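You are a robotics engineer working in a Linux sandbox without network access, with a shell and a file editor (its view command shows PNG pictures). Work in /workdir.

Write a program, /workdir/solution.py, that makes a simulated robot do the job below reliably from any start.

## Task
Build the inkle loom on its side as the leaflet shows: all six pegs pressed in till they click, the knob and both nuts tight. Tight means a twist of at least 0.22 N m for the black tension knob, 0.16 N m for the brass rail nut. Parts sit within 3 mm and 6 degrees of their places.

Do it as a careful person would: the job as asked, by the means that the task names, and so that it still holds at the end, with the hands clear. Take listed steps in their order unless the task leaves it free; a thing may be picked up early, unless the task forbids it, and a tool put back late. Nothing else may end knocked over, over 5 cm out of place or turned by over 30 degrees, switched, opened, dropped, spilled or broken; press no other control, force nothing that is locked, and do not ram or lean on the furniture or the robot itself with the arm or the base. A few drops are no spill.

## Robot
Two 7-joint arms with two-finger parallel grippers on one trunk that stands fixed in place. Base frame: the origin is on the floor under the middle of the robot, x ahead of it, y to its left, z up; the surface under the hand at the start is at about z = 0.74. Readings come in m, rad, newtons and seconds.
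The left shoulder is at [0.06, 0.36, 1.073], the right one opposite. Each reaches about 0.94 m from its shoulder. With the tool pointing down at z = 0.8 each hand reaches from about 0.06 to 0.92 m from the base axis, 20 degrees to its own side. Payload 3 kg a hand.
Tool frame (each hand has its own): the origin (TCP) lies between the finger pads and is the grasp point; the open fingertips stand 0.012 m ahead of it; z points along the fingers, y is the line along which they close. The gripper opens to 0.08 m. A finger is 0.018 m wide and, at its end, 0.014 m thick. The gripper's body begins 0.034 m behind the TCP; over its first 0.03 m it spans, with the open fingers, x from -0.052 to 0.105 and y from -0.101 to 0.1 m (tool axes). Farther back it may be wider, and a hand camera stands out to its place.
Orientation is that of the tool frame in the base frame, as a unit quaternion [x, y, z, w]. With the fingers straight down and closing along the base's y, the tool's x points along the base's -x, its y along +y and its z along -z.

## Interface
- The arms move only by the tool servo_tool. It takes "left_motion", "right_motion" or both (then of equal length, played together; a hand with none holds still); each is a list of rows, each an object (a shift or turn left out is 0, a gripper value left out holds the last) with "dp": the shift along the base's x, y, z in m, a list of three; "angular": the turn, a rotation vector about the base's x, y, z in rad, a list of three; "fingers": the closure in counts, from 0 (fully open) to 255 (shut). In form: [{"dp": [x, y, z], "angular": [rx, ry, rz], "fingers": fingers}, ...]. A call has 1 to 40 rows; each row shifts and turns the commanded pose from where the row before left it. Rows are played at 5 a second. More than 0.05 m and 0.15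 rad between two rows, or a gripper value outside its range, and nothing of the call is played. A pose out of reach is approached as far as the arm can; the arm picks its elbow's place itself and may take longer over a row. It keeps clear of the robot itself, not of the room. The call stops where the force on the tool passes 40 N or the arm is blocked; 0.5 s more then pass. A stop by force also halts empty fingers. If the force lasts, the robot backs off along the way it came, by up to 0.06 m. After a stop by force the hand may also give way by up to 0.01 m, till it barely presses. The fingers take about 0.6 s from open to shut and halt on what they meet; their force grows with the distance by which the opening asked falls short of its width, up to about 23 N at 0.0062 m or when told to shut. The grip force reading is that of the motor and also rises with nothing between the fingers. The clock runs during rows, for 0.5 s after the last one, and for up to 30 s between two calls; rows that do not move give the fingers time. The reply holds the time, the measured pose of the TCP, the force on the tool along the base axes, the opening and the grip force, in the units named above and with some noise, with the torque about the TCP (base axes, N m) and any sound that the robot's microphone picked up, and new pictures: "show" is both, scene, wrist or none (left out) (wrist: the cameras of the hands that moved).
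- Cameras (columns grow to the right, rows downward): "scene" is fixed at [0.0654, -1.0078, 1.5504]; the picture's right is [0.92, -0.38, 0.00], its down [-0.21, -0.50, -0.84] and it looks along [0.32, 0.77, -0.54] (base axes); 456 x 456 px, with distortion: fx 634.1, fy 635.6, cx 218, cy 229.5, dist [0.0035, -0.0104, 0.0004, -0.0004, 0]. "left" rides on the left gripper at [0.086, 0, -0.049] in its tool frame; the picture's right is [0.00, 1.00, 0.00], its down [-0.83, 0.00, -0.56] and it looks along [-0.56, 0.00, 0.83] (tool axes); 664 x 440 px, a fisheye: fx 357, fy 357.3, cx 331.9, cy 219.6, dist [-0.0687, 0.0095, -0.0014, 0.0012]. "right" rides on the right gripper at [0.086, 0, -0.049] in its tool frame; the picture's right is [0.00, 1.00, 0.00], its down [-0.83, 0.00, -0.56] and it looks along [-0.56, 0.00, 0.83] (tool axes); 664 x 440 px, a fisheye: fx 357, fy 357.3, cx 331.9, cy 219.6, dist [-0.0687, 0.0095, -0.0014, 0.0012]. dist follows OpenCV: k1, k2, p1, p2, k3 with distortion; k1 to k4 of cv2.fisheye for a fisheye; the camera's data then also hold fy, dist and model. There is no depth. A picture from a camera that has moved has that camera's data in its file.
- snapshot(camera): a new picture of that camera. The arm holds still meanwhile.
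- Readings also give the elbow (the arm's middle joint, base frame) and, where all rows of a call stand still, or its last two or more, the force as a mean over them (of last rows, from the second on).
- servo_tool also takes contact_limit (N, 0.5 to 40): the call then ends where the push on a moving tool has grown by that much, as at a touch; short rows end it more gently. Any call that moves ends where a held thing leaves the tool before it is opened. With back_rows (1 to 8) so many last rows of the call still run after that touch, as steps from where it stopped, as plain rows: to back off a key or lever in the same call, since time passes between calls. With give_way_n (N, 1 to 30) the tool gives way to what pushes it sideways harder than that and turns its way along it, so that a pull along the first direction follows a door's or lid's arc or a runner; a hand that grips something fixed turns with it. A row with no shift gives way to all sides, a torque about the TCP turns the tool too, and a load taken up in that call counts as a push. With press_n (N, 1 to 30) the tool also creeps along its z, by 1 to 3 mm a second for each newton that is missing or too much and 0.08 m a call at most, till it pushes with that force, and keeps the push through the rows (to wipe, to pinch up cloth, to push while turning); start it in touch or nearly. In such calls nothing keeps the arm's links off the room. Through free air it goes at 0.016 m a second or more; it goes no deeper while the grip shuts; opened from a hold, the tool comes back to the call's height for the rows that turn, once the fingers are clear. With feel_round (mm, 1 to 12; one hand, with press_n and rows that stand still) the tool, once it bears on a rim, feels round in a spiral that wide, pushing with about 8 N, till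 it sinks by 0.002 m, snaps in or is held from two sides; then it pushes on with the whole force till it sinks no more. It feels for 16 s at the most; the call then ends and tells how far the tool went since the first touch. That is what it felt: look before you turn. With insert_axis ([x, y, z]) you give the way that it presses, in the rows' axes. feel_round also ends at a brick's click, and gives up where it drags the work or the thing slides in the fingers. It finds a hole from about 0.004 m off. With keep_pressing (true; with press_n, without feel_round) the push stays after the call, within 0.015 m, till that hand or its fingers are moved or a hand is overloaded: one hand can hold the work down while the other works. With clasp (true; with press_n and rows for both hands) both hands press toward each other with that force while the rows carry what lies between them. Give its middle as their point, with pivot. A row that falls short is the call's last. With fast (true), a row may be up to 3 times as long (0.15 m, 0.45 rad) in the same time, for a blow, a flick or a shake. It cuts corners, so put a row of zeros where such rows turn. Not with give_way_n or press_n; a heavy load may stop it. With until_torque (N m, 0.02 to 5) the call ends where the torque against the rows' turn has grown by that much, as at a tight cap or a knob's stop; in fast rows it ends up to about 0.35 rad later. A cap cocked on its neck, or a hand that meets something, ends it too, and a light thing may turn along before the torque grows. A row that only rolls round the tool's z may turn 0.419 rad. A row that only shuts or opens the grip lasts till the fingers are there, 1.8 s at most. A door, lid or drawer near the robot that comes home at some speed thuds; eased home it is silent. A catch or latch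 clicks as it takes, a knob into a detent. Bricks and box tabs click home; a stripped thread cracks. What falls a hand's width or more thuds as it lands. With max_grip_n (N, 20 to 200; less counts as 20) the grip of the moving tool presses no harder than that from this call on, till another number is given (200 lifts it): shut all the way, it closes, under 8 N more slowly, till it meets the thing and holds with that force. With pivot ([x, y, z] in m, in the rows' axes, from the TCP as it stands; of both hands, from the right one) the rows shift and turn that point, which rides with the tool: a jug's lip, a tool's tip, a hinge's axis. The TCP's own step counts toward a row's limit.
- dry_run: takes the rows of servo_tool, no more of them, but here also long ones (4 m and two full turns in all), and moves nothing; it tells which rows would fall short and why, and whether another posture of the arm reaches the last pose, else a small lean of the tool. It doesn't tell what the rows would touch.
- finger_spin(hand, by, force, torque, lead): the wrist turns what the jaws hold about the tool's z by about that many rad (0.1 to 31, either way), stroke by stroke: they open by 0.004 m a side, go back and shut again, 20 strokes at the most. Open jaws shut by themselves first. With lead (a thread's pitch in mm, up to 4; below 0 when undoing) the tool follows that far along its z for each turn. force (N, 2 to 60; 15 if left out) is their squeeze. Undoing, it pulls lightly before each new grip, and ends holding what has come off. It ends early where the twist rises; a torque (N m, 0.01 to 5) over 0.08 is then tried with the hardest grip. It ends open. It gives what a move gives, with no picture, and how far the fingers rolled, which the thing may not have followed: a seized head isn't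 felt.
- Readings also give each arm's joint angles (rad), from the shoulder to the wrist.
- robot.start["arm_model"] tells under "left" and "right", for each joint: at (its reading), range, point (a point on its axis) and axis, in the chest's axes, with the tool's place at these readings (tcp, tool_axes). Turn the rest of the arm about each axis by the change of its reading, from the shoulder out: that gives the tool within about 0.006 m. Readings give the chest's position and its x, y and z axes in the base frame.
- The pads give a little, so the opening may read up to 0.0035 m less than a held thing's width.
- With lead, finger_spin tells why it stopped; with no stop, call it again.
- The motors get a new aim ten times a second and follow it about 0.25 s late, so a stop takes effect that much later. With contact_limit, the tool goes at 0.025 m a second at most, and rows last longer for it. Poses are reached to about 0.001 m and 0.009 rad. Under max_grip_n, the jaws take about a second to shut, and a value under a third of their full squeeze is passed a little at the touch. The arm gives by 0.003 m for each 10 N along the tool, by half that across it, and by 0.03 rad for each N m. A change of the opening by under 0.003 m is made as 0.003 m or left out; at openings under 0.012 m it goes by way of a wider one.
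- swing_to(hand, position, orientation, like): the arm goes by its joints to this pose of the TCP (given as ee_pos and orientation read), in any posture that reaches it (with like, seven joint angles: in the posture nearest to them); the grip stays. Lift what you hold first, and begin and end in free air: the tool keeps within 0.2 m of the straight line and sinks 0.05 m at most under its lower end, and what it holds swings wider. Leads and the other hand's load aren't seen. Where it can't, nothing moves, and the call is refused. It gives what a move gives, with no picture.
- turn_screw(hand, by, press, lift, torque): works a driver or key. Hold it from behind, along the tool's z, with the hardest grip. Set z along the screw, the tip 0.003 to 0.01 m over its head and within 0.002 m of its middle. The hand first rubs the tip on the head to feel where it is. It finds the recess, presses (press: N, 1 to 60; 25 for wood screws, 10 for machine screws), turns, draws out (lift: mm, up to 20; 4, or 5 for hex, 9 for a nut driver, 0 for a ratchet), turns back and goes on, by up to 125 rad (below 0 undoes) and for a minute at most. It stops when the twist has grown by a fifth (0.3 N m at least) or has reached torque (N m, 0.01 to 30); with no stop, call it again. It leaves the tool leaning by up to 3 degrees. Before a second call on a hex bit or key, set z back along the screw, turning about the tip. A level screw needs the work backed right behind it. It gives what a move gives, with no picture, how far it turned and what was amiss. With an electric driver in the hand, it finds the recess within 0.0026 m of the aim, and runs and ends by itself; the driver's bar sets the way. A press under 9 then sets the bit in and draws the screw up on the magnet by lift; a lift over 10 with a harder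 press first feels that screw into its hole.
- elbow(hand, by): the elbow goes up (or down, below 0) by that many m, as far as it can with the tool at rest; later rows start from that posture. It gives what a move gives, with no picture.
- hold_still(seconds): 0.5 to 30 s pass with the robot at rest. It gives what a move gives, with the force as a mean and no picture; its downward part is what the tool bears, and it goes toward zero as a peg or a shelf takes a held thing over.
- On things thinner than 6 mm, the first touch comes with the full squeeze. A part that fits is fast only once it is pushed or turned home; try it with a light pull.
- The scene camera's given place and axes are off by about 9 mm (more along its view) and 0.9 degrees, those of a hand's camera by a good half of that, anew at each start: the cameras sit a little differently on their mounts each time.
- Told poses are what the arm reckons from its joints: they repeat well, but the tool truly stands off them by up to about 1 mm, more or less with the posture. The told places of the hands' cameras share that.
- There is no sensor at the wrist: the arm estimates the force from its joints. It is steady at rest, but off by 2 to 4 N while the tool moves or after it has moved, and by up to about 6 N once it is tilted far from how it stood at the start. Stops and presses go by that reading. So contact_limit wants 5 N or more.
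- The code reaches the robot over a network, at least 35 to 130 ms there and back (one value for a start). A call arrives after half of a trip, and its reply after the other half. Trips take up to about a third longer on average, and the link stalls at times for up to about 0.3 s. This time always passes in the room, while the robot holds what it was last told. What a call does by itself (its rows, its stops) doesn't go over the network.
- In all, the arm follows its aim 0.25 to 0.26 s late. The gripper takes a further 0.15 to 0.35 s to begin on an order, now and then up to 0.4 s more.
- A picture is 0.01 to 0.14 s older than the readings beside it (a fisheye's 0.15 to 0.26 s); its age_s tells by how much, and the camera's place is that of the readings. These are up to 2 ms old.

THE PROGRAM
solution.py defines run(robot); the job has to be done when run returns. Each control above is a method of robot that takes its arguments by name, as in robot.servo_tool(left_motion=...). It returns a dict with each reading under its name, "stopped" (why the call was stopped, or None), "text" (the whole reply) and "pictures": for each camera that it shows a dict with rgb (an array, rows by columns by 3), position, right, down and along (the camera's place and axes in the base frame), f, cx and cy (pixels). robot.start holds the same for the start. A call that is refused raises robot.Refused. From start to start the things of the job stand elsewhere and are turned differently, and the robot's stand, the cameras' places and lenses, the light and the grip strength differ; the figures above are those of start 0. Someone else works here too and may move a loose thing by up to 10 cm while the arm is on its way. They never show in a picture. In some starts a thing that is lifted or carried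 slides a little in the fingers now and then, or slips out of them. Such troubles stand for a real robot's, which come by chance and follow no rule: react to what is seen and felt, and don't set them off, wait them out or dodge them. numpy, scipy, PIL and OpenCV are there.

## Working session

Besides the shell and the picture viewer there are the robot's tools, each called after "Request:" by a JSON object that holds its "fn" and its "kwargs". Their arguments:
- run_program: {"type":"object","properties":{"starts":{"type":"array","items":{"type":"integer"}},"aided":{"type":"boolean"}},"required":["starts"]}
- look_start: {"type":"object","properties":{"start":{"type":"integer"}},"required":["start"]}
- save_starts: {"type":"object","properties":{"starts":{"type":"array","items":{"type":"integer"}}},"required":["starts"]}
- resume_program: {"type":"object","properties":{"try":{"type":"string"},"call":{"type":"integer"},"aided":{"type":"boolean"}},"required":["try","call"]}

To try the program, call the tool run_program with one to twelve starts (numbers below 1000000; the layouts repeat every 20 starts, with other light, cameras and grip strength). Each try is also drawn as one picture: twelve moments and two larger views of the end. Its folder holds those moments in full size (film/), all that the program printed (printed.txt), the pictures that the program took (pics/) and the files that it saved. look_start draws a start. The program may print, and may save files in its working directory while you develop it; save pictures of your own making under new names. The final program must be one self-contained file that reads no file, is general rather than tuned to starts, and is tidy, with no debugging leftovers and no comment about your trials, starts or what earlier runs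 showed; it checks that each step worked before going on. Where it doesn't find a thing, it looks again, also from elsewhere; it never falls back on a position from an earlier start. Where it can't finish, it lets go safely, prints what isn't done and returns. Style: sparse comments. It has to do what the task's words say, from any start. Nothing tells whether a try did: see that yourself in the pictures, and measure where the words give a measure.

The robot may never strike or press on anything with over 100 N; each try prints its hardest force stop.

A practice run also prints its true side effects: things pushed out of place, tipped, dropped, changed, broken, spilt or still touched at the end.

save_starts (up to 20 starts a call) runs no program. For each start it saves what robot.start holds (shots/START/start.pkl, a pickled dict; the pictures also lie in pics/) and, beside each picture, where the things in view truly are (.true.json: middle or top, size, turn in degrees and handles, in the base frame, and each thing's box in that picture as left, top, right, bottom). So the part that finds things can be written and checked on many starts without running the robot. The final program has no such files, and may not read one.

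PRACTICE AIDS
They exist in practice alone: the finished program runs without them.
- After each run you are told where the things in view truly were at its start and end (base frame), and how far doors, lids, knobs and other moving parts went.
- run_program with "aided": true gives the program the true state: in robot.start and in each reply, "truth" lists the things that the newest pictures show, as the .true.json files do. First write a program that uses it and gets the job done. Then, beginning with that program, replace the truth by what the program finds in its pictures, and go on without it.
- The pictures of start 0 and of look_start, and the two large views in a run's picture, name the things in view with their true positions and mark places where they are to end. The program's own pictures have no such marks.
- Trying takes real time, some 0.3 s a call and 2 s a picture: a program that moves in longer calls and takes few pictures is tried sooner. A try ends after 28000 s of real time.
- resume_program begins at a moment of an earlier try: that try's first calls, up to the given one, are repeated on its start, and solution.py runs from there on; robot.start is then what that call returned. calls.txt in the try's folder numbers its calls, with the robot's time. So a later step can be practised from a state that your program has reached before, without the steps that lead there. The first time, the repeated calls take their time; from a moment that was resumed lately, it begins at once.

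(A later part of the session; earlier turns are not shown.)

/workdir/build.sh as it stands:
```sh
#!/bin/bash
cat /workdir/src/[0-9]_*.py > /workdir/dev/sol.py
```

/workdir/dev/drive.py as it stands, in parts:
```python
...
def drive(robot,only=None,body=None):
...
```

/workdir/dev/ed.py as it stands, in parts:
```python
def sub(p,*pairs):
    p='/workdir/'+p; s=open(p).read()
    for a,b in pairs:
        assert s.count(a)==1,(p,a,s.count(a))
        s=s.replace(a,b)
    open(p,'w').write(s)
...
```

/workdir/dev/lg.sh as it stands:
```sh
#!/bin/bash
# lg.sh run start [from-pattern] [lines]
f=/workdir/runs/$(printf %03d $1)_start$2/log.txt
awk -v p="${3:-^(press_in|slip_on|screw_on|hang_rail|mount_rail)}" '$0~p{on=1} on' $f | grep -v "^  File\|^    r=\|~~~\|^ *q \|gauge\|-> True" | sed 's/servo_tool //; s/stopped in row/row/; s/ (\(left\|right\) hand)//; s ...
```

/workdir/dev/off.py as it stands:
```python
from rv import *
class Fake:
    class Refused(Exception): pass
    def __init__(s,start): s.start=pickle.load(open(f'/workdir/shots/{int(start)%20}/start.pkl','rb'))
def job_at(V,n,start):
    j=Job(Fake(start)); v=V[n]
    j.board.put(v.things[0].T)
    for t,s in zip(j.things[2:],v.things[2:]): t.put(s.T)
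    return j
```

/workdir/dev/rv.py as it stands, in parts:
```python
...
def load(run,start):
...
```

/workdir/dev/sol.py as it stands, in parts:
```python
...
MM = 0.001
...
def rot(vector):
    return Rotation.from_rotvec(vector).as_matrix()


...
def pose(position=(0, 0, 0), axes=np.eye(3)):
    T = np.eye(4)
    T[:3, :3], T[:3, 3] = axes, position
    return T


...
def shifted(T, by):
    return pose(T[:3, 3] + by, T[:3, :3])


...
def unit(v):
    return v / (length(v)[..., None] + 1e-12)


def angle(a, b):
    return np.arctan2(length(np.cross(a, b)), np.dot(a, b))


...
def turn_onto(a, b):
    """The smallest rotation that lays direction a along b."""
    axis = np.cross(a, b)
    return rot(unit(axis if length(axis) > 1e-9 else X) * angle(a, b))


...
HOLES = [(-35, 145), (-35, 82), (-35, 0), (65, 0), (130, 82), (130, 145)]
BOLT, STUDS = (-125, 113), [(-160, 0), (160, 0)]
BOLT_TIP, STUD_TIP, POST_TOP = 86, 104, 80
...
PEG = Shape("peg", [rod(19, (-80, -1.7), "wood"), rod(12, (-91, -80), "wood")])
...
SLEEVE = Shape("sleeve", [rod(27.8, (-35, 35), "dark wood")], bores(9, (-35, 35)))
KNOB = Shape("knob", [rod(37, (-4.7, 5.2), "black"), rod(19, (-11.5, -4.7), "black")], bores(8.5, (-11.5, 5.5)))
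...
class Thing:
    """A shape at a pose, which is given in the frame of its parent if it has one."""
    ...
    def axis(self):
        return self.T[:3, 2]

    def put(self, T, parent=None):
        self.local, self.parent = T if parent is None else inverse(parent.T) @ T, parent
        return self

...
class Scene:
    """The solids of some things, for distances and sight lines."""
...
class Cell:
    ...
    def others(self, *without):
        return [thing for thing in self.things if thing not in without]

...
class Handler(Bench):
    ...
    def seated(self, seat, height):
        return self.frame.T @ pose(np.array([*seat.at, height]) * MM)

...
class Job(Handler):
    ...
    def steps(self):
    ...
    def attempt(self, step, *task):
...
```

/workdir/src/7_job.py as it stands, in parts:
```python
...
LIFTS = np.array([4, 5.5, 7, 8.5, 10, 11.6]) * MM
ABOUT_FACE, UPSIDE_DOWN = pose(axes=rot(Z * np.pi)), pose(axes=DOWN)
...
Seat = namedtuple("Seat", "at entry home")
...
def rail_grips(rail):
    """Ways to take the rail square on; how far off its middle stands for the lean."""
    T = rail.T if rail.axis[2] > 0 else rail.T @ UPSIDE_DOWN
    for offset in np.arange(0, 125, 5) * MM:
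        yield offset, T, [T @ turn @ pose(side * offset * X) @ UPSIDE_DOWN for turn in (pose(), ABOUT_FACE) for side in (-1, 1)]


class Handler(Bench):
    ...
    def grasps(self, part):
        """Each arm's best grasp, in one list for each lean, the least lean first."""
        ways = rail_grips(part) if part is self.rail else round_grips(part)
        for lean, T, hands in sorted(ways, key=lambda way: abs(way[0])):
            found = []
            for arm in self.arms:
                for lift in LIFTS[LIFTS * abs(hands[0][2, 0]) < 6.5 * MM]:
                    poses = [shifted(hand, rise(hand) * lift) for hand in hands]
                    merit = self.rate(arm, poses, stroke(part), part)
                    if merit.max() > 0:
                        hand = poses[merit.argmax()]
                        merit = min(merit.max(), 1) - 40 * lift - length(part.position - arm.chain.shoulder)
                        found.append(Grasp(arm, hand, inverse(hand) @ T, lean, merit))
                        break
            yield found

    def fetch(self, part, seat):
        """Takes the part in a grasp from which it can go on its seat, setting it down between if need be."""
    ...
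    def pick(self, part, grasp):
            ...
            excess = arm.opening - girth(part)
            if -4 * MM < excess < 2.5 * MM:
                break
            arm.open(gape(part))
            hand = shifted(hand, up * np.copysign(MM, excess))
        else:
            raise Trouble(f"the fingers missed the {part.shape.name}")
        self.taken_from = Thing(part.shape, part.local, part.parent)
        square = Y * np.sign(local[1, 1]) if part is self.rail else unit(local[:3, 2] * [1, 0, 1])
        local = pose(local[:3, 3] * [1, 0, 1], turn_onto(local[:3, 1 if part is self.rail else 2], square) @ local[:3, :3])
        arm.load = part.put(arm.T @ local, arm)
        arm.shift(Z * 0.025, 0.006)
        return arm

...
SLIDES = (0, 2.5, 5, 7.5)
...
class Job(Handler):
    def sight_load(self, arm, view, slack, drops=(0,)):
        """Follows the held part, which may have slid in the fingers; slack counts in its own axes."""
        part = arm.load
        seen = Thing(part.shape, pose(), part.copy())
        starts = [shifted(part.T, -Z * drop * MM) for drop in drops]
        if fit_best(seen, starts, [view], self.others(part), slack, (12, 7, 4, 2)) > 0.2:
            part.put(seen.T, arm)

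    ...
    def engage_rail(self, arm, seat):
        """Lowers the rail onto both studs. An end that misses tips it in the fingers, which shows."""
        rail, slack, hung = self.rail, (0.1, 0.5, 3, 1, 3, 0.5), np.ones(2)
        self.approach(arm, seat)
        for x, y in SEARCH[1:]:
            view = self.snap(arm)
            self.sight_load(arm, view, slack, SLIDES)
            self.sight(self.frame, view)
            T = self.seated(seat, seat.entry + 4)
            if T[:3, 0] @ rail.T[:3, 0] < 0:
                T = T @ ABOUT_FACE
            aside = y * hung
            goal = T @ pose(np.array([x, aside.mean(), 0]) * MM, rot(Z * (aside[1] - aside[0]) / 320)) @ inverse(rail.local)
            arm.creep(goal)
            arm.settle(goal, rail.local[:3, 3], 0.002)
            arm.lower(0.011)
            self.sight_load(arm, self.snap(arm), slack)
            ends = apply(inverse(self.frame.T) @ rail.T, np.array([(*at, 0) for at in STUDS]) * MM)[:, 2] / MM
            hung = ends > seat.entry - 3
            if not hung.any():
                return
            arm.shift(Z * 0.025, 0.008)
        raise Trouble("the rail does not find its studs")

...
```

View /workdir/dev/a.png

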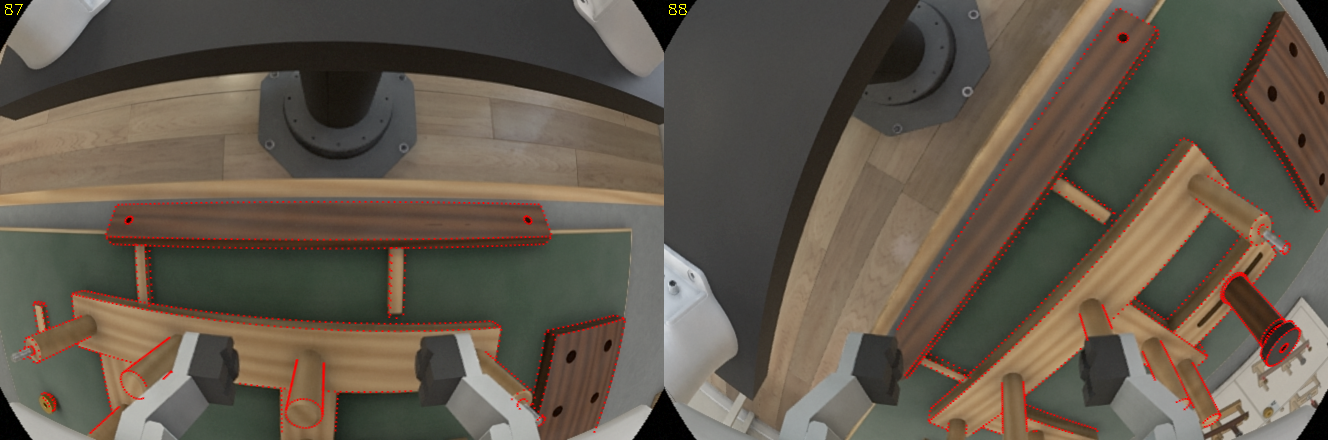

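```bash
cd /workdir/dev; for s in 2 6; do ./lg.sh 21 $s '^slip_on rail' 40; done; grep -n "rail" ../runs/021_start14/log.txt | head -20
```

```text
slip_on rail (0, 0) #634p59
 fetch rail (0, 0) #634p59
  find rail #634p59
   find_rail #634p59
    match rail #647p61
     fit rail q0.61 moved [-0.5 -0.5 -0.3] turn [-0. 0. -1.] err[-1.5 -6.5 4.7] tilt 0.0/29 p61
    fit_best rail q0.91 moved [-0.1 6.2 -5.7] turn [-27.6 -0.5] err[-1.6 -0.3 -1.1] tilt 28.7/29 p61
  pick rail right yaw1.67 pitch0.04 lean0.10 local[-0.3 0. 8.5] m0.02 #647p61
   fit rail q0.84 moved [ 0.7 -0.9 0.8] turn [ 0.4 -0.2 0. ] err[-0.9 -1.2 -0.3] tilt 29.0/29 p63
 engage_rail right (0, 0) #670p63
  fit_best rail q0.83 moved [-0.3 -0.1 -0.3] turn [-0.2 0. ] err[-0. -1.2 -0.4] tilt 0.2/6 p64
  fit frame q0.47 moved [ 0.1 0.1 -0.1] turn [ 0. -0. -0.2] err[-0.8 -0.2 -0.7] tilt 0.0/0 p64
   #684 right [418.6 -7. 886.9] F [0.3, -0.3, 1.2] Tz 0.33 w 0.0317 row 5: touch
  fit_best rail q0.85 moved [0. 0. 0.1] turn [0.2 0.2] err[-0.5 -1.1 -0.2] tilt 0.3/5 p65
  #688 right [419.1 -7.1 864. ] F [0.1, 0.4, 0.6] Tz 0.32 w 0.0317 row 7: touch
  #689 right [419.1 -7.2 864. ] F [0.8, 0.8, 0.7] Tz 0.2 w 0.0317 row 1: touch
  fit frame q0.50 moved [ 0.2 0.1 -0.1] turn [ 0. -0. 0.1] err[-0.6 -0.1 -0.8] tilt 0.0/0 p66
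  fit_best rail q0.85 moved [ 0.3 0.1 86.5] turn [ 0.4 -0. ] err[-0.1 -1. 0.2] tilt 0.4/0 p66
  -> 0.513
screw_on nut (-160, 0) #693p66
 fetch nut (-160, 0) #693p66
  find nut #693p66
   examine nut #693p66
    recognise nut q0.82 [ 563.2 -225.8 761.4] err[ 0.2 -0.8 0.4] tilt 0.0/0
  pick nut right yaw2.36 pitch0.00 lean-0.00 local[0. 0. 4.] m0.00 #704p68
   fit nut q0.82 moved [-0.3 0. -0.2] turn [ 0. -0. -0.] err[-0.1 -0.8 0.2] tilt 0.0/0 p70
 engage right (-160, 0) #723p70
  fit_best nut q0.57 moved [-0.8 0.2 -0. ] turn [ 0. -1.1] err[-0.9 -0. 0.1] tilt 1.1/1 p71
  fit frame q0.49 moved [-2.3 -0.1 0.4] turn [ 0. 0. -0.4] err[-2.8 -0.6 -0.4] tilt 0.0/0 p71
  #738 right [388.8 150.6 882.1] F [-0.5, 2.0, 0.8] Tz 0.37 w 0.023 row 3: touch
  #739 finger_spin right [388.7 150. 880.7] F [2.4, 1.5, 0.3] Tz 0.18 w 0.0364 fingers rolled: 12.566 strokes: 5
  fit frame q0.51 moved [ 2.2 -0.6 -0.1] turn [-0. -0. 0.7] err[ 0.2 -0.5 -0.5] tilt 0.0/0 p72
  fit_best nut q0.67 moved [-30.1 157.1 107.4] turn [-0.4 0.5] err[ 0.4 -0.8 0.4] tilt 0.6/0 p72
  -> 3.934
  #744 finger_spin right [388.7 150.1 880.1] F [1.1, 0.2, 0.8] Tz 0.24 w 0.0371 fingers rolled: 12.566 strokes: 5
  fit frame q0.54 moved [ 0. -0.2 -0.1]  err[ 0.2 -0.6 -0.6] tilt 0.0/0 p73
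  fit_best nut q0.69 moved [-29.9 157. 105.3] turn [-0.5 0.7] err[-0.4 -1.1 0.2] tilt 0.9/0 p73
  -> 1.760
  #748 finger_spin right [388.4 148.2 876.2] F [1.0, 0.8, 0.7] Tz 0.18 w 0.0371 fingers rolled: 12.566 strokes: 5
  fit frame q0.52 moved [-0.2 -1.3 0.1] turn [-0. -0. 0.1] err[-0. -0.8 -0.5] tilt 0.0/0 p74
slip_on rail (0, 0) #707p72
 fetch rail (0, 0) #707p72
  find rail #707p72
   find_rail #707p72
    match rail #718p74
     fit rail q0.38 moved [-0.5 4.9 -0.3] turn [0. 0. 0.3] err[ 0.5 6.9 11.7] tilt 0.0/22 p74
    fit_best rail q0.76 moved [ -0.2 -7.5 -12.5] turn [-20.8 -0. ] err[ 0.2 -0.6 -0.8] tilt 21.3/22 p74
  pick rail right yaw1.58 pitch0.00 lean0.10 local[-0. -0. 10.] m0.04 #718p74
   fit rail q0.58 moved [0.6 1.3 0.7] turn [-0.3 2. -0.2] err[ 0.8 0.7 -0.1] tilt 19.2/22 p76
 engage_rail right (0, 0) #749p76
  fit_best rail q0.83 moved [ 0.8 -0. 0.1] turn [-0.1 -0.2] err[0.1 1. 0.1] tilt 0.2/7 p77
  fit frame q0.52 moved [0.3 0.8 0. ] turn [ 0. 0. -0.] err[-0.1 0. -0.7] tilt 0.0/0 p77
  fit_best rail q0.80 moved [ 0.1 -0. 0. ] turn [-0.1 -0.1] err[ 1. 0.5 -0.7] tilt 0.1/7 p78
  #761 right [536.2 63. 864.8] F [1.0, -2.2, -0.6] Tz -0.1 w 0.0318 row 7: touch
  #762 right [536.2 63. 864.4] F [1.6, -2.4, -0.4] Tz -0.11 w 0.0317 row 1: touch
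  fit frame q0.62 moved [-0.2 0.1 -0.2] turn [ 0. -0. 0.1] err[-0.3 0. -0.9] tilt 0.0/0 p79
  fit_best rail q0.85 moved [ 0.8 0.1 85.5] turn [0.7 0. ] err[ 0.5 0.3 -0.9] tilt 0.7/0 p79
  -> -0.502
screw_on nut (-160, 0) #766p79
 fetch nut (-160, 0) #766p79
  find nut #766p79
   examine nut #766p79
    recognise nut q0.81 [ 424.7 -157. 761.7] err[0.7 0. 0.7] tilt 0.0/0
  pick nut right yaw1.05 pitch0.00 lean0.00 local[0. 0. 4.] m0.32 #777p81
   fit nut q0.81 moved [-0. -0.1 -0.2]  err[ 0.7 -0.1 0.5] tilt 0.0/0 p83
 engage right (-160, 0) #802p83
  fit_best nut q0.70 moved [1. 0.6 0.2] turn [ 0.2 -0.4] err[ 1.3 1.4 -0.6] tilt 0.5/0 p84
  fit frame q0.46 moved [ 1. -0.3 0.5] turn [ 0. -0. -0.2] err[ 0.7 -0.1 -0.4] tilt 0.0/0 p84
   #813 right [532.1 -97.4 883.5] F [-0.3, -1.7, -0.8] Tz -0.21 w 0.023 row 6: touch
  #815 right [532.2 -97.7 881.5] F [0.3, -0.5, 1.1] Tz -0.1 w 0.023 row 3: touch
  #816 finger_spin right [531.7 -97.9 880.6] F [0.3, -0.4, 0.9] Tz -0.16 w 0.0362 fingers rolled: 12.566 strokes: 6
  fit frame q0.40 moved [-0. -1.2 0.1] turn [-0. -0. -0.2] err[ 1.7 0. -0.3] tilt 0.0/0 p85
  TROUBLE the frame is not where it was [#818 p85]
recover nut (-160, 0) #818p85
 find_plate frame #818p85
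  match frame #827p86
   fit frame q0.62 moved [0.4 1. 0. ] turn [-0. -0. 0.4] err[ 0.5 -0.9 -0.5] tilt 0.0/0 p86
screw_on nut (-160, 0) #827p86
 straddle nut (-160, 0) 4 #827p86
   fit frame q0.54 moved [ 0.4 0.3 -0.4] turn [ 0. -0. -0.1] err[ 0.9 -0.4 -0.9] tilt 0.0/0 p87
28: match rail [#75 p13 t78]
29:  fit rail q0.41 moved [-1.8  0.  -0.1] turn [-0.  -0.   1.5] err[ 1.2  3.  11.9] tilt 0.0/26 p13
```

```bash
cd /workdir/dev; cat ed.py; python3 - <<'E'
from ed import *
sub('/workdir/src/7_job.py',
('''    """Ways to take the rail square on; how far off its middle stands for the lean."""
    T = rail.T if rail.axis[2] > 0 else rail.T @ UPSIDE_DOWN
    for offset in np.arange(0, 125, 5) * MM:
        yield offset, T, [T @ turn @ pose(side * offset * X) @ UPSIDE_DOWN for turn in (pose(), ABOUT_FACE) for side in (-1, 1)]
''','''    """Ways to take the rail; a grip off its middle counts as a lean, too."""
    T = rail.T if rail.axis[2] > 0 else rail.T @ UPSIDE_DOWN
    roll = np.arcsin(T[2, 1])
    for offset, lean in product(np.arange(0, 125, 5) * MM, np.arange(0, max(abs(roll) - 0.05, 0.01), 0.08)):
        middle = T @ pose(axes=rot(-X * np.copysign(lean, roll)))
        yield lean + 4 * offset, T, [middle @ turn @ pose(side * offset * X) @ UPSIDE_DOWN
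                                     for turn, side in product((pose(), ABOUT_FACE), (-1, 1))]
'''),
('''                for lift in LIFTS[LIFTS * abs(hands[0][2, 0]) < 6.5 * MM]:''',
'''                for lift in LIFTS[:-1] if part is self.rail else LIFTS[LIFTS * abs(hands[0][2, 0]) < 6.5 * MM]:'''),
('''        square = Y * np.sign(local[1, 1]) if part is self.rail else unit(local[:3, 2] * [1, 0, 1])
        local = pose(local[:3, 3] * [1, 0, 1], turn_onto(local[:3, 1 if part is self.rail else 2], square) @ local[:3, :3])
''','''        long_way = local[:3, 0 if part is self.rail else 2]
        local = pose(local[:3, 3] * [1, 0, 1], turn_onto(long_way, long_way * [1, 0, 1]) @ local[:3, :3])
'''),
('''slack, drops=(0,)):''','''slack, drops=(0,), rolls=(0,)):'''),
('''        starts = [shifted(part.T, -Z * drop * MM) for drop in drops]''','''        starts = [shifted(part.T, -Z * drop * MM) @ pose(axes=rot(X * roll)) for drop, roll in product(drops, rolls)]'''),
('''(0.1, 0.5, 3, 1, 3, 0.5), np.ones(2)''','''(0.1, 0.5, 3, 5, 3, 0.5), np.ones(2)'''),
('''            self.sight_load(arm, view, slack, SLIDES)''','''            self.sight_load(arm, view, slack, SLIDES[::2], (0, -0.2, 0.2))'''),
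)
E
../build.sh; cat > t7.py <<'E'
from off import *
for s,n in (('11',88),('2',61),('6',74)):
    V=load(21,s); j=job_at(V,n+1 if s!='11' else n,s); t=time.time()
    j.pick=lambda part,g:print(s,g.arm.side,g.lean,g.local[:3,3]*1000,np.degrees(np.arcsin(g.local[2,1])),round(g.merit,2),'roll',np.degrees(angle(j.rail.axis,Z)).round(),time.time()-t)
    j.find=lambda p:None
    try: j.fetch(j.rail,Seat((0, 0), STUD_TIP + 6, POST_TOP + 6))
    except Trouble as e: print(s,e)
E
python3 t7.py
```

```text
def sub(p,*pairs):
    p='/workdir/'+p; s=open(p).read()
    for a,b in pairs:
        assert s.count(a)==1,(p,a,s.count(a))
        s=s.replace(a,b)
    open(p,'w').write(s)
def method(p,name,new):
    import re
    p='/workdir/'+p; s=open(p).read()
    m=re.search(r'^( *)def %s\(.*?(?=^\n(?:\n*)(?:\1def |\1@|class |def |# ---|[A-Z_]+ =)|\Z)'%name,s,re.S|re.M)
    open(p,'w').write(s[:m.start()]+new+s[m.end():])
11 the fingers can't get at the rail
2 right 0.01 [-10.47   0.    11.59] 1.5272839175778655e-14 -0.11 roll 29.0 0.5203146934509277
6 the fingers can't get at the railTraceback (most recent call last):
  File "<stdin>", line 2, in <module>
  File "/workdir/dev/ed.py", line 2, in sub
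    p='/workdir/'+p; s=open(p).read()
                       ~~~~^^^
FileNotFoundError: [Errno 2] No such file or directory: '/workdir//workdir/src/7_job.py'
```

```bash
cd /workdir/dev; python3 - <<'E'
from ed import *
sub('src/7_job.py',
('''    """Ways to take the rail square on; how far off its middle stands for the lean."""
    T = rail.T if rail.axis[2] > 0 else rail.T @ UPSIDE_DOWN
    for offset in np.arange(0, 125, 5) * MM:
        yield offset, T, [T @ turn @ pose(side * offset * X) @ UPSIDE_DOWN for turn in (pose(), ABOUT_FACE) for side in (-1, 1)]
''','''    """Ways to take the rail; a grip off its middle counts as a lean, too."""
    T = rail.T if rail.axis[2] > 0 else rail.T @ UPSIDE_DOWN
    roll = np.arcsin(T[2, 1])
    for offset, lean in product(np.arange(0, 125, 5) * MM, np.arange(0, max(abs(roll) - 0.05, 0.01), 0.08)):
        middle = T @ pose(axes=rot(-X * np.copysign(lean, roll)))
        yield lean + 4 * offset, T, [middle @ turn @ pose(side * offset * X) @ UPSIDE_DOWN
                                     for turn, side in product((pose(), ABOUT_FACE), (-1, 1))]
'''),
('''                for lift in LIFTS[LIFTS * abs(hands[0][2, 0]) < 6.5 * MM]:''',
'''                for lift in LIFTS[:-1] if part is self.rail else LIFTS[LIFTS * abs(hands[0][2, 0]) < 6.5 * MM]:'''),
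('''        square = Y * np.sign(local[1, 1]) if part is self.rail else unit(local[:3, 2] * [1, 0, 1])
        local = pose(local[:3, 3] * [1, 0, 1], turn_onto(local[:3, 1 if part is self.rail else 2], square) @ local[:3, :3])
''','''        long_way = local[:3, 0 if part is self.rail else 2]
        local = pose(local[:3, 3] * [1, 0, 1], turn_onto(long_way, long_way * [1, 0, 1]) @ local[:3, :3])
'''),
('''slack, drops=(0,)):''','''slack, drops=(0,), rolls=(0,)):'''),
('''        starts = [shifted(part.T, -Z * drop * MM) for drop in drops]''','''        starts = [shifted(part.T, -Z * drop * MM) @ pose(axes=rot(X * roll)) for drop, roll in product(drops, rolls)]'''),
('''(0.1, 0.5, 3, 1, 3, 0.5), np.ones(2)''','''(0.1, 0.5, 3, 5, 3, 0.5), np.ones(2)'''),
('''            self.sight_load(arm, view, slack, SLIDES)''','''            self.sight_load(arm, view, slack, SLIDES[::2], (0, -0.2, 0.2))'''),
)
E
../build.sh; python3 t7.py
```

```text
11 right 0.42000000000000004 [25.052  0.    10.   ] 18.3346494441863 -0.46 roll 35.0 11.139814615249634
2 right 0.08 [-0.389  0.     9.992] 4.583662361046589 -0.04 roll 29.0 0.7055070400238037
6 right 0.16 [-0.017 -0.     8.5  ] 9.167324722093177 0.1 roll 21.0 1.8161580562591553
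```

```bash
cd /workdir; cat > solution.py <<'E'
import sys; sys.path.insert(0,'/workdir/dev')
from drive import *
def body(job):
    job.attempt(job.survey)
    ghosts=[Thing(PEG,pose()).put(job.seated(Seat(at,0,0),80),job.frame) for at in HOLES]+[Thing(s,pose()).put(job.seated(Seat(BOLT,0,0),h),job.frame) for s,h in ((SLEEVE,38),(KNOB,84.5))]
    job.obstacles=lambda *w: Scene(job.others(job.left.load,job.right.load,*w)+ghosts)
    job.attempt(*job.steps()[9])
def run(robot): drive(robot,body=body)
E
```

```text
(no output)
```

Request:
{"fn": "run_program", "kwargs": {"starts": [0,2,3,5,6,9,11,12,14,15], "aided": true}}

```text
start 0: the program ran to its end; ended at 168 s after 155 calls; force stops 0; side effects: none; picture: runs/022_start0/film.png
truly, at the start (base frame, m): loom frame middle [0.542, 0.001, 0.812], turned 90.0 degrees; steel loom washer middle [0.473, -0.293, 0.758], turned -90.0 degrees; dark tension sleeve middle [0.619, -0.256, 0.785], turned 100.0 degrees; dark side rail middle [0.403, -0.043, 0.763], turned -90.0 degrees; warp peg middle [0.483, 0.282, 0.801], turned -90.0 degrees; warp peg middle [0.483, 0.227, 0.801], turned -90.0 degrees; warp peg middle [0.543, 0.282, 0.801], turned -90.0 degrees; warp peg middle [0.543, 0.227, 0.801], turned -90.0 degrees; warp peg middle [0.603, 0.282, 0.801], turned -90.0 degrees; warp peg middle [0.603, 0.227, 0.801], turned -90.0 degrees; black tension knob middle [0.48, -0.378, 0.758], turned -90.0 degrees; brass rail nut middle [0.549, -0.395, 0.758], turned -108.0 degrees; brass rail nut middle [0.657, -0.328, 0.758], turned -97.0 degrees; warp peg holder middle [0.543, 0.254, 0.759], turned -90.0 degrees; loom leaflet middle [0.863, 0.049, 0.873], turned -86.0 degrees; green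 project board middle [0.533, -0.043, 0.748], turned -90.0 degrees
truly, at the end (base frame, m): loom frame middle [0.542, 0.001, 0.812], turned 91.0 degrees; steel loom washer middle [0.473, -0.293, 0.758], turned -90.0 degrees; dark tension sleeve middle [0.619, -0.256, 0.785], turned 100.0 degrees; dark side rail middle [0.613, 0.002, 0.855], turned -89.0 degrees; warp peg middle [0.483, 0.282, 0.801], turned -90.0 degrees; warp peg middle [0.483, 0.227, 0.801], turned -90.0 degrees; warp peg middle [0.543, 0.282, 0.801], turned -90.0 degrees; warp peg middle [0.543, 0.227, 0.801], turned -90.0 degrees; warp peg middle [0.603, 0.282, 0.801], turned -90.0 degrees; warp peg middle [0.603, 0.227, 0.801], turned -90.0 degrees; black tension knob middle [0.48, -0.378, 0.758], turned -90.0 degrees; brass rail nut middle [0.549, -0.395, 0.758], turned -108.0 degrees; brass rail nut middle [0.657, -0.328, 0.758], turned -97.0 degrees; green project board middle [0.533, -0.043, 0.748], turned -90.0 degrees; warp peg holder middle [0.543, 0.254, 0.759], turned -90.0 degrees; loom leaflet middle [0.863, 0.049, 0.873], turned -86.0 degrees

start 2: the program ran to its end; ended at 571 s after 464 calls; force stops 0; side effects: none; picture: runs/022_start2/film.png
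truly, at the start (base frame, m): loom frame middle [0.492, 0.011, 0.812], turned -78.0 degrees; steel loom washer middle [0.375, -0.223, 0.758], turned -90.0 degrees; dark tension sleeve middle [0.396, -0.336, 0.785], turned -175.0 degrees; dark side rail middle [0.272, 0.159, 0.76], turned 95.0 degrees; warp peg middle [0.385, 0.352, 0.801], turned -90.0 degrees; warp peg middle [0.385, 0.297, 0.801], turned -90.0 degrees; warp peg middle [0.445, 0.352, 0.801], turned -90.0 degrees; warp peg middle [0.445, 0.297, 0.801], turned -90.0 degrees; warp peg middle [0.505, 0.352, 0.801], turned -90.0 degrees; warp peg middle [0.505, 0.297, 0.801], turned -90.0 degrees; black tension knob middle [0.558, -0.295, 0.758], turned 124.0 degrees; brass rail nut middle [0.528, -0.37, 0.752], turned 3.0 degrees; brass rail nut middle [0.563, -0.224, 0.758], turned 22.0 degrees; warp peg holder middle [0.445, 0.324, 0.759], turned -90.0 degrees; loom leaflet middle [0.752, -0.083, 0.873], turned -91.0 degrees; green project board middle [0.435, 0.027, 0.748], turned -90.0 degrees
truly, at the end (base frame, m): loom frame middle [0.491, 0.01, 0.812], turned -78.0 degrees; steel loom washer middle [0.375, -0.223, 0.758], turned -90.0 degrees; dark tension sleeve middle [0.396, -0.336, 0.785], turned -175.0 degrees; dark side rail middle [0.422, -0.003, 0.855], turned 102.0 degrees; warp peg middle [0.385, 0.352, 0.801], turned -90.0 degrees; warp peg middle [0.385, 0.297, 0.801], turned -90.0 degrees; warp peg middle [0.445, 0.352, 0.801], turned -90.0 degrees; warp peg middle [0.445, 0.297, 0.801], turned -90.0 degrees; warp peg middle [0.505, 0.352, 0.801], turned -90.0 degrees; warp peg middle [0.505, 0.297, 0.801], turned -90.0 degrees; black tension knob middle [0.558, -0.295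, 0.758], turned 124.0 degrees; brass rail nut middle [0.528, -0.37, 0.752], turned 3.0 degrees; brass rail nut middle [0.563, -0.224, 0.758], turned 22.0 degrees; green project board middle [0.435, 0.027, 0.748], turned -90.0 degrees; swift arm middle [0.53, 0.742, 0.748], turned -90.0 degrees; loom leaflet middle [0.752, -0.083, 0.873], turned -91.0 degrees
Trying again, as the frame on its board is not in sight.
Trying again, as the rail sticks on its way down.
Trying again, as the rail sticks on its way down.
Trying again, as the rail sticks on its way down.

start 3: the program ran to its end; ended at 158 s after 151 calls; force stops 0; side effects: none; picture: runs/022_start3/film.png
truly, at the start (base frame, m): loom frame middle [0.468, 0.074, 0.812], turned -88.0 degrees; steel loom washer middle [0.379, -0.178, 0.758], turned -88.0 degrees; dark tension sleeve middle [0.567, -0.288, 0.785], turned -22.0 degrees; dark side rail middle [0.286, 0.138, 0.762], turned -99.0 degrees; warp peg middle [0.373, 0.397, 0.801], turned -88.0 degrees; warp peg middle [0.374, 0.342, 0.801], turned -88.0 degrees; warp peg middle [0.433, 0.399, 0.801], turned -88.0 degrees; warp peg middle [0.434, 0.344, 0.801], turned -88.0 degrees; warp peg middle [0.493, 0.4, 0.801], turned -88.0 degrees; warp peg middle [0.494, 0.345, 0.801], turned -88.0 degrees; black tension knob middle [0.501, -0.197, 0.758], turned -3.0 degrees; brass rail nut middle [0.385, -0.335, 0.748], turned 14.0 degrees; brass rail nut middle [0.397, -0.225, 0.758], turned -45.0 degrees; warp peg holder middle [0.433, 0.371, 0.759], turned -88.0 degrees; loom leaflet middle [0.765, 0.1, 0.873], turned -96.0 degrees; green project board middle [0.432, 0.073, 0.748], turned -88.0 degrees
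truly, at the end (base frame, m): loom frame middle [0.468, 0.074, 0.812], turned -88.0 degrees; steel loom washer middle [0.379, -0.178, 0.758], turned -88.0 degrees; dark tension sleeve middle [0.567, -0.288, 0.785], turned -22.0 degrees; dark side rail middle [0.397, 0.072, 0.855], turned -88.0 degrees; warp peg middle [0.373, 0.397, 0.801], turned -88.0 degrees; warp peg middle [0.374, 0.342, 0.801], turned -88.0 degrees; warp peg middle [0.433, 0.399, 0.801], turned -88.0 degrees; warp peg middle [0.434, 0.344, 0.801], turned -88.0 degrees; warp peg middle [0.493, 0.4, 0.801], turned -88.0 degrees; warp peg middle [0.494, 0.345, 0.801], turned -88.0 degrees; black tension knob middle [0.501, -0.197, 0.758], turned -3.0 degrees; brass rail nut middle [0.397, -0.225, 0.758], turned -45.0 degrees; green project board middle [0.432, 0.073, 0.748], turned -88.0 degrees; warp peg holder middle [0.433, 0.371, 0.759], turned -88.0 degrees; swift arm middle [0.53, 0.792, 0.748], turned -90.0 degrees; loom leaflet middle [0.765, 0.1, 0.873], turned -96.0 degrees

start 5: the program ran to its end; ended at 171 s after 145 calls; force stops 0; side effects: none; picture: runs/022_start5/film.png
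truly, at the start (base frame, m): loom frame middle [0.471, -0.073, 0.812], turned -90.0 degrees; steel loom washer middle [0.375, -0.323, 0.758], turned -90.0 degrees; dark tension sleeve middle [0.502, -0.341, 0.785], turned -38.0 degrees; dark side rail middle [0.329, -0.022, 0.763], turned 85.0 degrees; warp peg middle [0.385, 0.252, 0.801], turned -90.0 degrees; warp peg middle [0.385, 0.197, 0.801], turned -90.0 degrees; warp peg middle [0.445, 0.252, 0.801], turned -90.0 degrees; warp peg middle [0.445, 0.197, 0.801], turned -90.0 degrees; warp peg middle [0.505, 0.252, 0.801], turned -90.0 degrees; warp peg middle [0.505, 0.197, 0.801], turned -90.0 degrees; black tension knob middle [0.408, -0.456, 0.75], turned -32.0 degrees; brass rail nut middle [0.366, -0.381, 0.758], turned 111.0 degrees; brass rail nut middle [0.541, -0.283, 0.758], turned 12.0 degrees; green project board middle [0.435, -0.073, 0.748], turned -90.0 degrees; warp peg holder middle [0.445, 0.225, 0.759], turned -90.0 degrees; loom leaflet middle [0.781, -0.051, 0.873], turned -101.0 degrees
truly, at the end (base frame, m): loom frame middle [0.471, -0.073, 0.812], turned -90.0 degrees; steel loom washer middle [0.375, -0.323, 0.758], turned -90.0 degrees; dark tension sleeve middle [0.502, -0.341, 0.785], turned -38.0 degrees; dark side rail middle [0.4, -0.072, 0.855], turned 90.0 degrees; warp peg middle [0.385, 0.252, 0.801], turned -90.0 degrees; warp peg middle [0.385, 0.197, 0.801], turned -90.0 degrees; warp peg middle [0.445, 0.252, 0.801], turned -90.0 degrees; warp peg middle [0.445, 0.197, 0.801], turned -90.0 degrees; warp peg middle [0.505, 0.252, 0.801], turned -90.0 degrees; warp peg middle [0.505, 0.197, 0.801], turned -90.0 degrees; black tension knob middle [0.408, -0.456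, 0.75], turned -32.0 degrees; brass rail nut middle [0.366, -0.381, 0.758], turned 111.0 degrees; brass rail nut middle [0.541, -0.283, 0.758], turned 12.0 degrees; green project board middle [0.435, -0.073, 0.748], turned -90.0 degrees; warp peg holder middle [0.445, 0.225, 0.759], turned -90.0 degrees; loom leaflet middle [0.781, -0.051, 0.873], turned -101.0 degrees

start 6: the program ran to its end; ended at 165 s after 148 calls; force stops 0; side effects: none; picture: runs/022_start6/film.png
truly, at the start (base frame, m): loom frame middle [0.468, 0.061, 0.812], turned 91.0 degrees; steel loom washer middle [0.375, -0.173, 0.758], turned -90.0 degrees; dark tension sleeve middle [0.579, -0.223, 0.785], turned 172.0 degrees; dark side rail middle [0.26, 0.058, 0.752], turned -89.0 degrees; warp peg middle [0.385, 0.402, 0.801], turned -90.0 degrees; warp peg middle [0.385, 0.347, 0.801], turned -90.0 degrees; warp peg middle [0.445, 0.402, 0.801], turned -90.0 degrees; warp peg middle [0.445, 0.347, 0.801], turned -90.0 degrees; warp peg middle [0.505, 0.402, 0.801], turned -90.0 degrees; warp peg middle [0.505, 0.347, 0.801], turned -90.0 degrees; black tension knob middle [0.359, -0.237, 0.758], turned 178.0 degrees; brass rail nut middle [0.424, -0.157, 0.758], turned 46.0 degrees; brass rail nut middle [0.355, -0.307, 0.748], turned -63.0 degrees; loom leaflet middle [0.777, 0.036, 0.873], turned -94.0 degrees; warp peg holder middle [0.445, 0.374, 0.759], turned -90.0 degrees; green project board middle [0.435, 0.077, 0.748], turned -90.0 degrees
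truly, at the end (base frame, m): loom frame middle [0.468, 0.061, 0.812], turned 90.0 degrees; steel loom washer middle [0.375, -0.173, 0.758], turned -90.0 degrees; dark tension sleeve middle [0.579, -0.223, 0.785], turned 172.0 degrees; dark side rail middle [0.539, 0.061, 0.855], turned -90.0 degrees; warp peg middle [0.385, 0.402, 0.801], turned -90.0 degrees; warp peg middle [0.385, 0.347, 0.801], turned -90.0 degrees; warp peg middle [0.445, 0.402, 0.801], turned -90.0 degrees; warp peg middle [0.445, 0.347, 0.801], turned -90.0 degrees; warp peg middle [0.505, 0.402, 0.801], turned -90.0 degrees; warp peg middle [0.505, 0.347, 0.801], turned -90.0 degrees; black tension knob middle [0.359, -0.237, 0.758], turned 178.0 degrees; brass rail nut middle [0.424, -0.157, 0.758], turned 46.0 degrees; brass rail nut middle [0.355, -0.307, 0.748], turned -63.0 degrees; green project board middle [0.435, 0.077, 0.748], turned -90.0 degrees; loom leaflet middle [0.777, 0.036, 0.873], turned -94.0 degrees; swift arm middle [0.53, 0.792, 0.748], turned -90.0 degrees

start 9: the program ran to its end; ended at 164 s after 148 calls; force stops 0; side effects: none; picture: runs/022_start9/film.png
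truly, at the start (base frame, m): loom frame middle [0.542, -0.087, 0.812], turned 81.0 degrees; steel loom washer middle [0.436, -0.326, 0.758], turned -89.0 degrees; dark tension sleeve middle [0.579, -0.423, 0.785], turned -97.0 degrees; dark side rail middle [0.376, 0.192, 0.759], turned -88.0 degrees; warp peg middle [0.437, 0.249, 0.801], turned -89.0 degrees; warp peg middle [0.438, 0.194, 0.801], turned -89.0 degrees; warp peg middle [0.497, 0.25, 0.801], turned -89.0 degrees; warp peg middle [0.498, 0.195, 0.801], turned -89.0 degrees; warp peg middle [0.557, 0.251, 0.801], turned -89.0 degrees; warp peg middle [0.558, 0.196, 0.801], turned -89.0 degrees; black tension knob middle [0.472, -0.467, 0.748], turned 18.0 degrees; brass rail nut middle [0.481, -0.351, 0.758], turned -13.0 degrees; brass rail nut middle [0.547, -0.368, 0.758], turned -83.0 degrees; green project board middle [0.492, -0.075, 0.748], turned -89.0 degrees; warp peg holder middle [0.498, 0.222, 0.759], turned -89.0 degrees; loom leaflet middle [0.837, -0.067, 0.873], turned -73.0 degrees
truly, at the end (base frame, m): loom frame middle [0.542, -0.087, 0.812], turned 81.0 degrees; steel loom washer middle [0.436, -0.326, 0.758], turned -89.0 degrees; dark tension sleeve middle [0.579, -0.423, 0.785], turned -97.0 degrees; dark side rail middle [0.613, -0.099, 0.855], turned -99.0 degrees; warp peg middle [0.437, 0.249, 0.801], turned -89.0 degrees; warp peg middle [0.438, 0.194, 0.801], turned -89.0 degrees; warp peg middle [0.497, 0.25, 0.801], turned -89.0 degrees; warp peg middle [0.498, 0.195, 0.801], turned -89.0 degrees; warp peg middle [0.557, 0.251, 0.801], turned -89.0 degrees; warp peg middle [0.558, 0.196, 0.801], turned -89.0 degrees; black tension knob middle [0.472, -0.467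, 0.748], turned 18.0 degrees; brass rail nut middle [0.481, -0.351, 0.758], turned -13.0 degrees; brass rail nut middle [0.547, -0.368, 0.758], turned -83.0 degrees; green project board middle [0.492, -0.075, 0.748], turned -89.0 degrees; loom leaflet middle [0.837, -0.067, 0.873], turned -73.0 degrees; swift arm middle [0.58, 0.642, 0.748], turned -90.0 degrees

start 11: the program ran to its end; ended at 183 s after 158 calls; force stops 0; side effects: none; picture: runs/022_start11/film.png
truly, at the start (base frame, m): loom frame middle [0.492, -0.076, 0.812], turned -87.0 degrees; steel loom washer middle [0.425, -0.323, 0.758], turned -90.0 degrees; dark tension sleeve middle [0.626, -0.165, 0.785], turned -106.0 degrees; dark side rail middle [0.315, -0.023, 0.754], turned -90.0 degrees; warp peg middle [0.435, 0.252, 0.801], turned -90.0 degrees; warp peg middle [0.435, 0.197, 0.801], turned -90.0 degrees; warp peg middle [0.495, 0.252, 0.801], turned -90.0 degrees; warp peg middle [0.495, 0.197, 0.801], turned -90.0 degrees; warp peg middle [0.555, 0.252, 0.801], turned -90.0 degrees; warp peg middle [0.555, 0.197, 0.801], turned -90.0 degrees; black tension knob middle [0.468, -0.458, 0.75], turned 4.0 degrees; brass rail nut middle [0.522, -0.346, 0.758], turned -164.0 degrees; brass rail nut middle [0.607, -0.415, 0.758], turned -155.0 degrees; loom leaflet middle [0.797, -0.109, 0.873], turned -91.0 degrees; warp peg holder middle [0.495, 0.225, 0.759], turned -90.0 degrees; green project board middle [0.485, -0.073, 0.748], turned -90.0 degrees
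truly, at the end (base frame, m): loom frame middle [0.492, -0.076, 0.812], turned -87.0 degrees; steel loom washer middle [0.425, -0.323, 0.758], turned -90.0 degrees; dark tension sleeve middle [0.626, -0.165, 0.785], turned -106.0 degrees; dark side rail middle [0.422, -0.08, 0.855], turned -87.0 degrees; black tension knob middle [0.468, -0.458, 0.75], turned 4.0 degrees; brass rail nut middle [0.522, -0.346, 0.758], turned -164.0 degrees; brass rail nut middle [0.607, -0.415, 0.758], turned -155.0 degrees; green project board middle [0.485, -0.073, 0.748], turned -90.0 degrees; warp peg holder middle [0.495, 0.225, 0.759], turned -90.0 degrees; loom leaflet middle [0.797, -0.109, 0.873], turned -91.0 degrees

start 12: the program ran to its end; ended at 169 s after 149 calls; force stops 0; side effects: none; picture: runs/022_start12/film.png
truly, at the start (base frame, m): loom frame middle [0.555, -0.054, 0.812], turned 95.0 degrees; steel loom washer middle [0.425, -0.273, 0.758], turned -90.0 degrees; dark tension sleeve middle [0.63, -0.354, 0.785], turned -112.0 degrees; dark side rail middle [0.308, 0.172, 0.752], turned -89.0 degrees; warp peg middle [0.435, 0.302, 0.801], turned -90.0 degrees; warp peg middle [0.435, 0.247, 0.801], turned -90.0 degrees; warp peg middle [0.495, 0.302, 0.801], turned -90.0 degrees; warp peg middle [0.495, 0.247, 0.801], turned -90.0 degrees; warp peg middle [0.555, 0.302, 0.801], turned -90.0 degrees; warp peg middle [0.555, 0.247, 0.801], turned -90.0 degrees; black tension knob middle [0.495, -0.273, 0.758], turned -90.0 degrees; brass rail nut middle [0.567, -0.323, 0.758], turned 81.0 degrees; brass rail nut middle [0.42, -0.319, 0.758], turned -96.0 degrees; warp peg holder middle [0.495, 0.274, 0.759], turned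 -90.0 degrees; loom leaflet middle [0.837, -0.027, 0.873], turned -92.0 degrees; green project board middle [0.485, -0.023, 0.748], turned -90.0 degrees
truly, at the end (base frame, m): loom frame middle [0.555, -0.054, 0.812], turned 95.0 degrees; steel loom washer middle [0.425, -0.273, 0.758], turned -90.0 degrees; dark side rail middle [0.626, -0.049, 0.855], turned -85.0 degrees; warp peg middle [0.435, 0.302, 0.801], turned -90.0 degrees; warp peg middle [0.435, 0.247, 0.801], turned -90.0 degrees; warp peg middle [0.495, 0.302, 0.801], turned -90.0 degrees; warp peg middle [0.495, 0.247, 0.801], turned -90.0 degrees; warp peg middle [0.555, 0.302, 0.801], turned -90.0 degrees; warp peg middle [0.555, 0.247, 0.801], turned -90.0 degrees; black tension knob middle [0.495, -0.273, 0.758], turned -90.0 degrees; brass rail nut middle [0.567, -0.323, 0.758], turned 81.0 degrees; brass rail nut middle [0.42, -0.319, 0.758], turned -96.0 degrees; green project board middle [0.485, -0.023, 0.748], turned -90.0 degrees; loom leaflet middle [0.837, -0.027, 0.873], turned -92.0 degrees; swift arm middle [0.58, 0.692, 0.748], turned -90.0 degrees; warp peg holder middle [0.495, 0.274, 0.759], turned -90.0 degrees

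start 14: the program ran to its end; ended at 166 s after 155 calls; force stops 0; side effects: none; picture: runs/022_start14/film.png
truly, at the start (base frame, m): loom frame middle [0.623, -0.024, 0.812], turned -89.0 degrees; steel loom washer middle [0.533, -0.276, 0.758], turned -89.0 degrees; dark tension sleeve middle [0.717, -0.315, 0.785], turned 39.0 degrees; dark side rail middle [0.419, -0.264, 0.752], turned -89.0 degrees; warp peg middle [0.53, 0.299, 0.801], turned -89.0 degrees; warp peg middle [0.531, 0.244, 0.801], turned -89.0 degrees; warp peg middle [0.59, 0.3, 0.801], turned -89.0 degrees; warp peg middle [0.591, 0.245, 0.801], turned -89.0 degrees; warp peg middle [0.65, 0.301, 0.801], turned -89.0 degrees; warp peg middle [0.651, 0.246, 0.801], turned -89.0 degrees; black tension knob middle [0.649, -0.294, 0.758], turned 103.0 degrees; brass rail nut middle [0.578, -0.37, 0.758], turned -145.0 degrees; brass rail nut middle [0.695, -0.417, 0.752], turned -175.0 degrees; warp peg holder middle [0.591, 0.272, 0.759], turned -89.0 degrees; green project board middle [0.587, -0.025, 0.748], turned -89.0 degrees
truly, at the end (base frame, m): loom frame middle [0.623, -0.024, 0.812], turned -89.0 degrees; steel loom washer middle [0.533, -0.276, 0.758], turned -89.0 degrees; dark tension sleeve middle [0.717, -0.315, 0.785], turned 39.0 degrees; dark side rail middle [0.552, -0.027, 0.855], turned -89.0 degrees; warp peg middle [0.53, 0.299, 0.801], turned -89.0 degrees; warp peg middle [0.531, 0.244, 0.801], turned -89.0 degrees; warp peg middle [0.59, 0.3, 0.801], turned -89.0 degrees; warp peg middle [0.591, 0.245, 0.801], turned -89.0 degrees; warp peg middle [0.65, 0.301, 0.801], turned -89.0 degrees; warp peg middle [0.651, 0.246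, 0.801], turned -89.0 degrees; black tension knob middle [0.649, -0.294, 0.758], turned 103.0 degrees; brass rail nut middle [0.578, -0.37, 0.758], turned -145.0 degrees; brass rail nut middle [0.695, -0.417, 0.752], turned -175.0 degrees; green project board middle [0.587, -0.025, 0.748], turned -89.0 degrees; warp peg holder middle [0.591, 0.272, 0.759], turned -89.0 degrees; loom leaflet middle [0.933, 0.002, 0.873], turned -102.0 degrees

start 15: the program ran to its end; ended at 220 s after 187 calls; force stops 0; side effects: none; picture: runs/022_start15/film.png
truly, at the start (base frame, m): loom frame middle [0.475, 0.066, 0.812], turned -89.0 degrees; steel loom washer middle [0.385, -0.186, 0.758], turned -89.0 degrees; dark tension sleeve middle [0.352, 0.055, 0.785], turned 93.0 degrees; dark side rail middle [0.288, 0.103, 0.763], turned -92.0 degrees; warp peg middle [0.382, 0.389, 0.801], turned -89.0 degrees; warp peg middle [0.383, 0.334, 0.801], turned -89.0 degrees; warp peg middle [0.442, 0.39, 0.801], turned -89.0 degrees; warp peg middle [0.443, 0.335, 0.801], turned -89.0 degrees; warp peg middle [0.502, 0.392, 0.801], turned -89.0 degrees; warp peg middle [0.503, 0.337, 0.801], turned -89.0 degrees; black tension knob middle [0.483, -0.244, 0.758], turned 156.0 degrees; brass rail nut middle [0.48, -0.298, 0.758], turned -76.0 degrees; brass rail nut middle [0.54, -0.286, 0.758], turned 102.0 degrees; warp peg holder middle [0.442, 0.363, 0.759], turned -89.0 degrees; green project board middle [0.439, 0.065, 0.748], turned -89.0 degrees; loom leaflet middle [0.741, -0.029, 0.873], turned -92.0 degrees
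truly, at the end (base frame, m): loom frame middle [0.475, 0.066, 0.812], turned -89.0 degrees; steel loom washer middle [0.385, -0.186, 0.758], turned -89.0 degrees; dark tension sleeve middle [0.352, 0.055, 0.785], turned 93.0 degrees; dark side rail middle [0.405, 0.064, 0.855], turned -89.0 degrees; warp peg middle [0.382, 0.389, 0.801], turned -89.0 degrees; warp peg middle [0.383, 0.334, 0.801], turned -89.0 degrees; warp peg middle [0.442, 0.39, 0.801], turned -89.0 degrees; warp peg middle [0.443, 0.335, 0.801], turned -89.0 degrees; warp peg middle [0.502, 0.392, 0.801], turned -89.0 degrees; warp peg middle [0.503, 0.337, 0.801], turned -89.0 degrees; black tension knob middle [0.483, -0.244, 0.758], turned 156.0 degrees; brass rail nut middle [0.48, -0.298, 0.758], turned -76.0 degrees; brass rail nut middle [0.54, -0.286, 0.758], turned 102.0 degrees; green project board middle [0.439, 0.065, 0.748], turned -89.0 degrees; warp peg holder middle [0.442, 0.363, 0.759], turned -89.0 degrees; swift arm middle [0.53, 0.792, 0.748], turned -90.0 degrees
Trying again, as the rail slipped out of the fingers.
```

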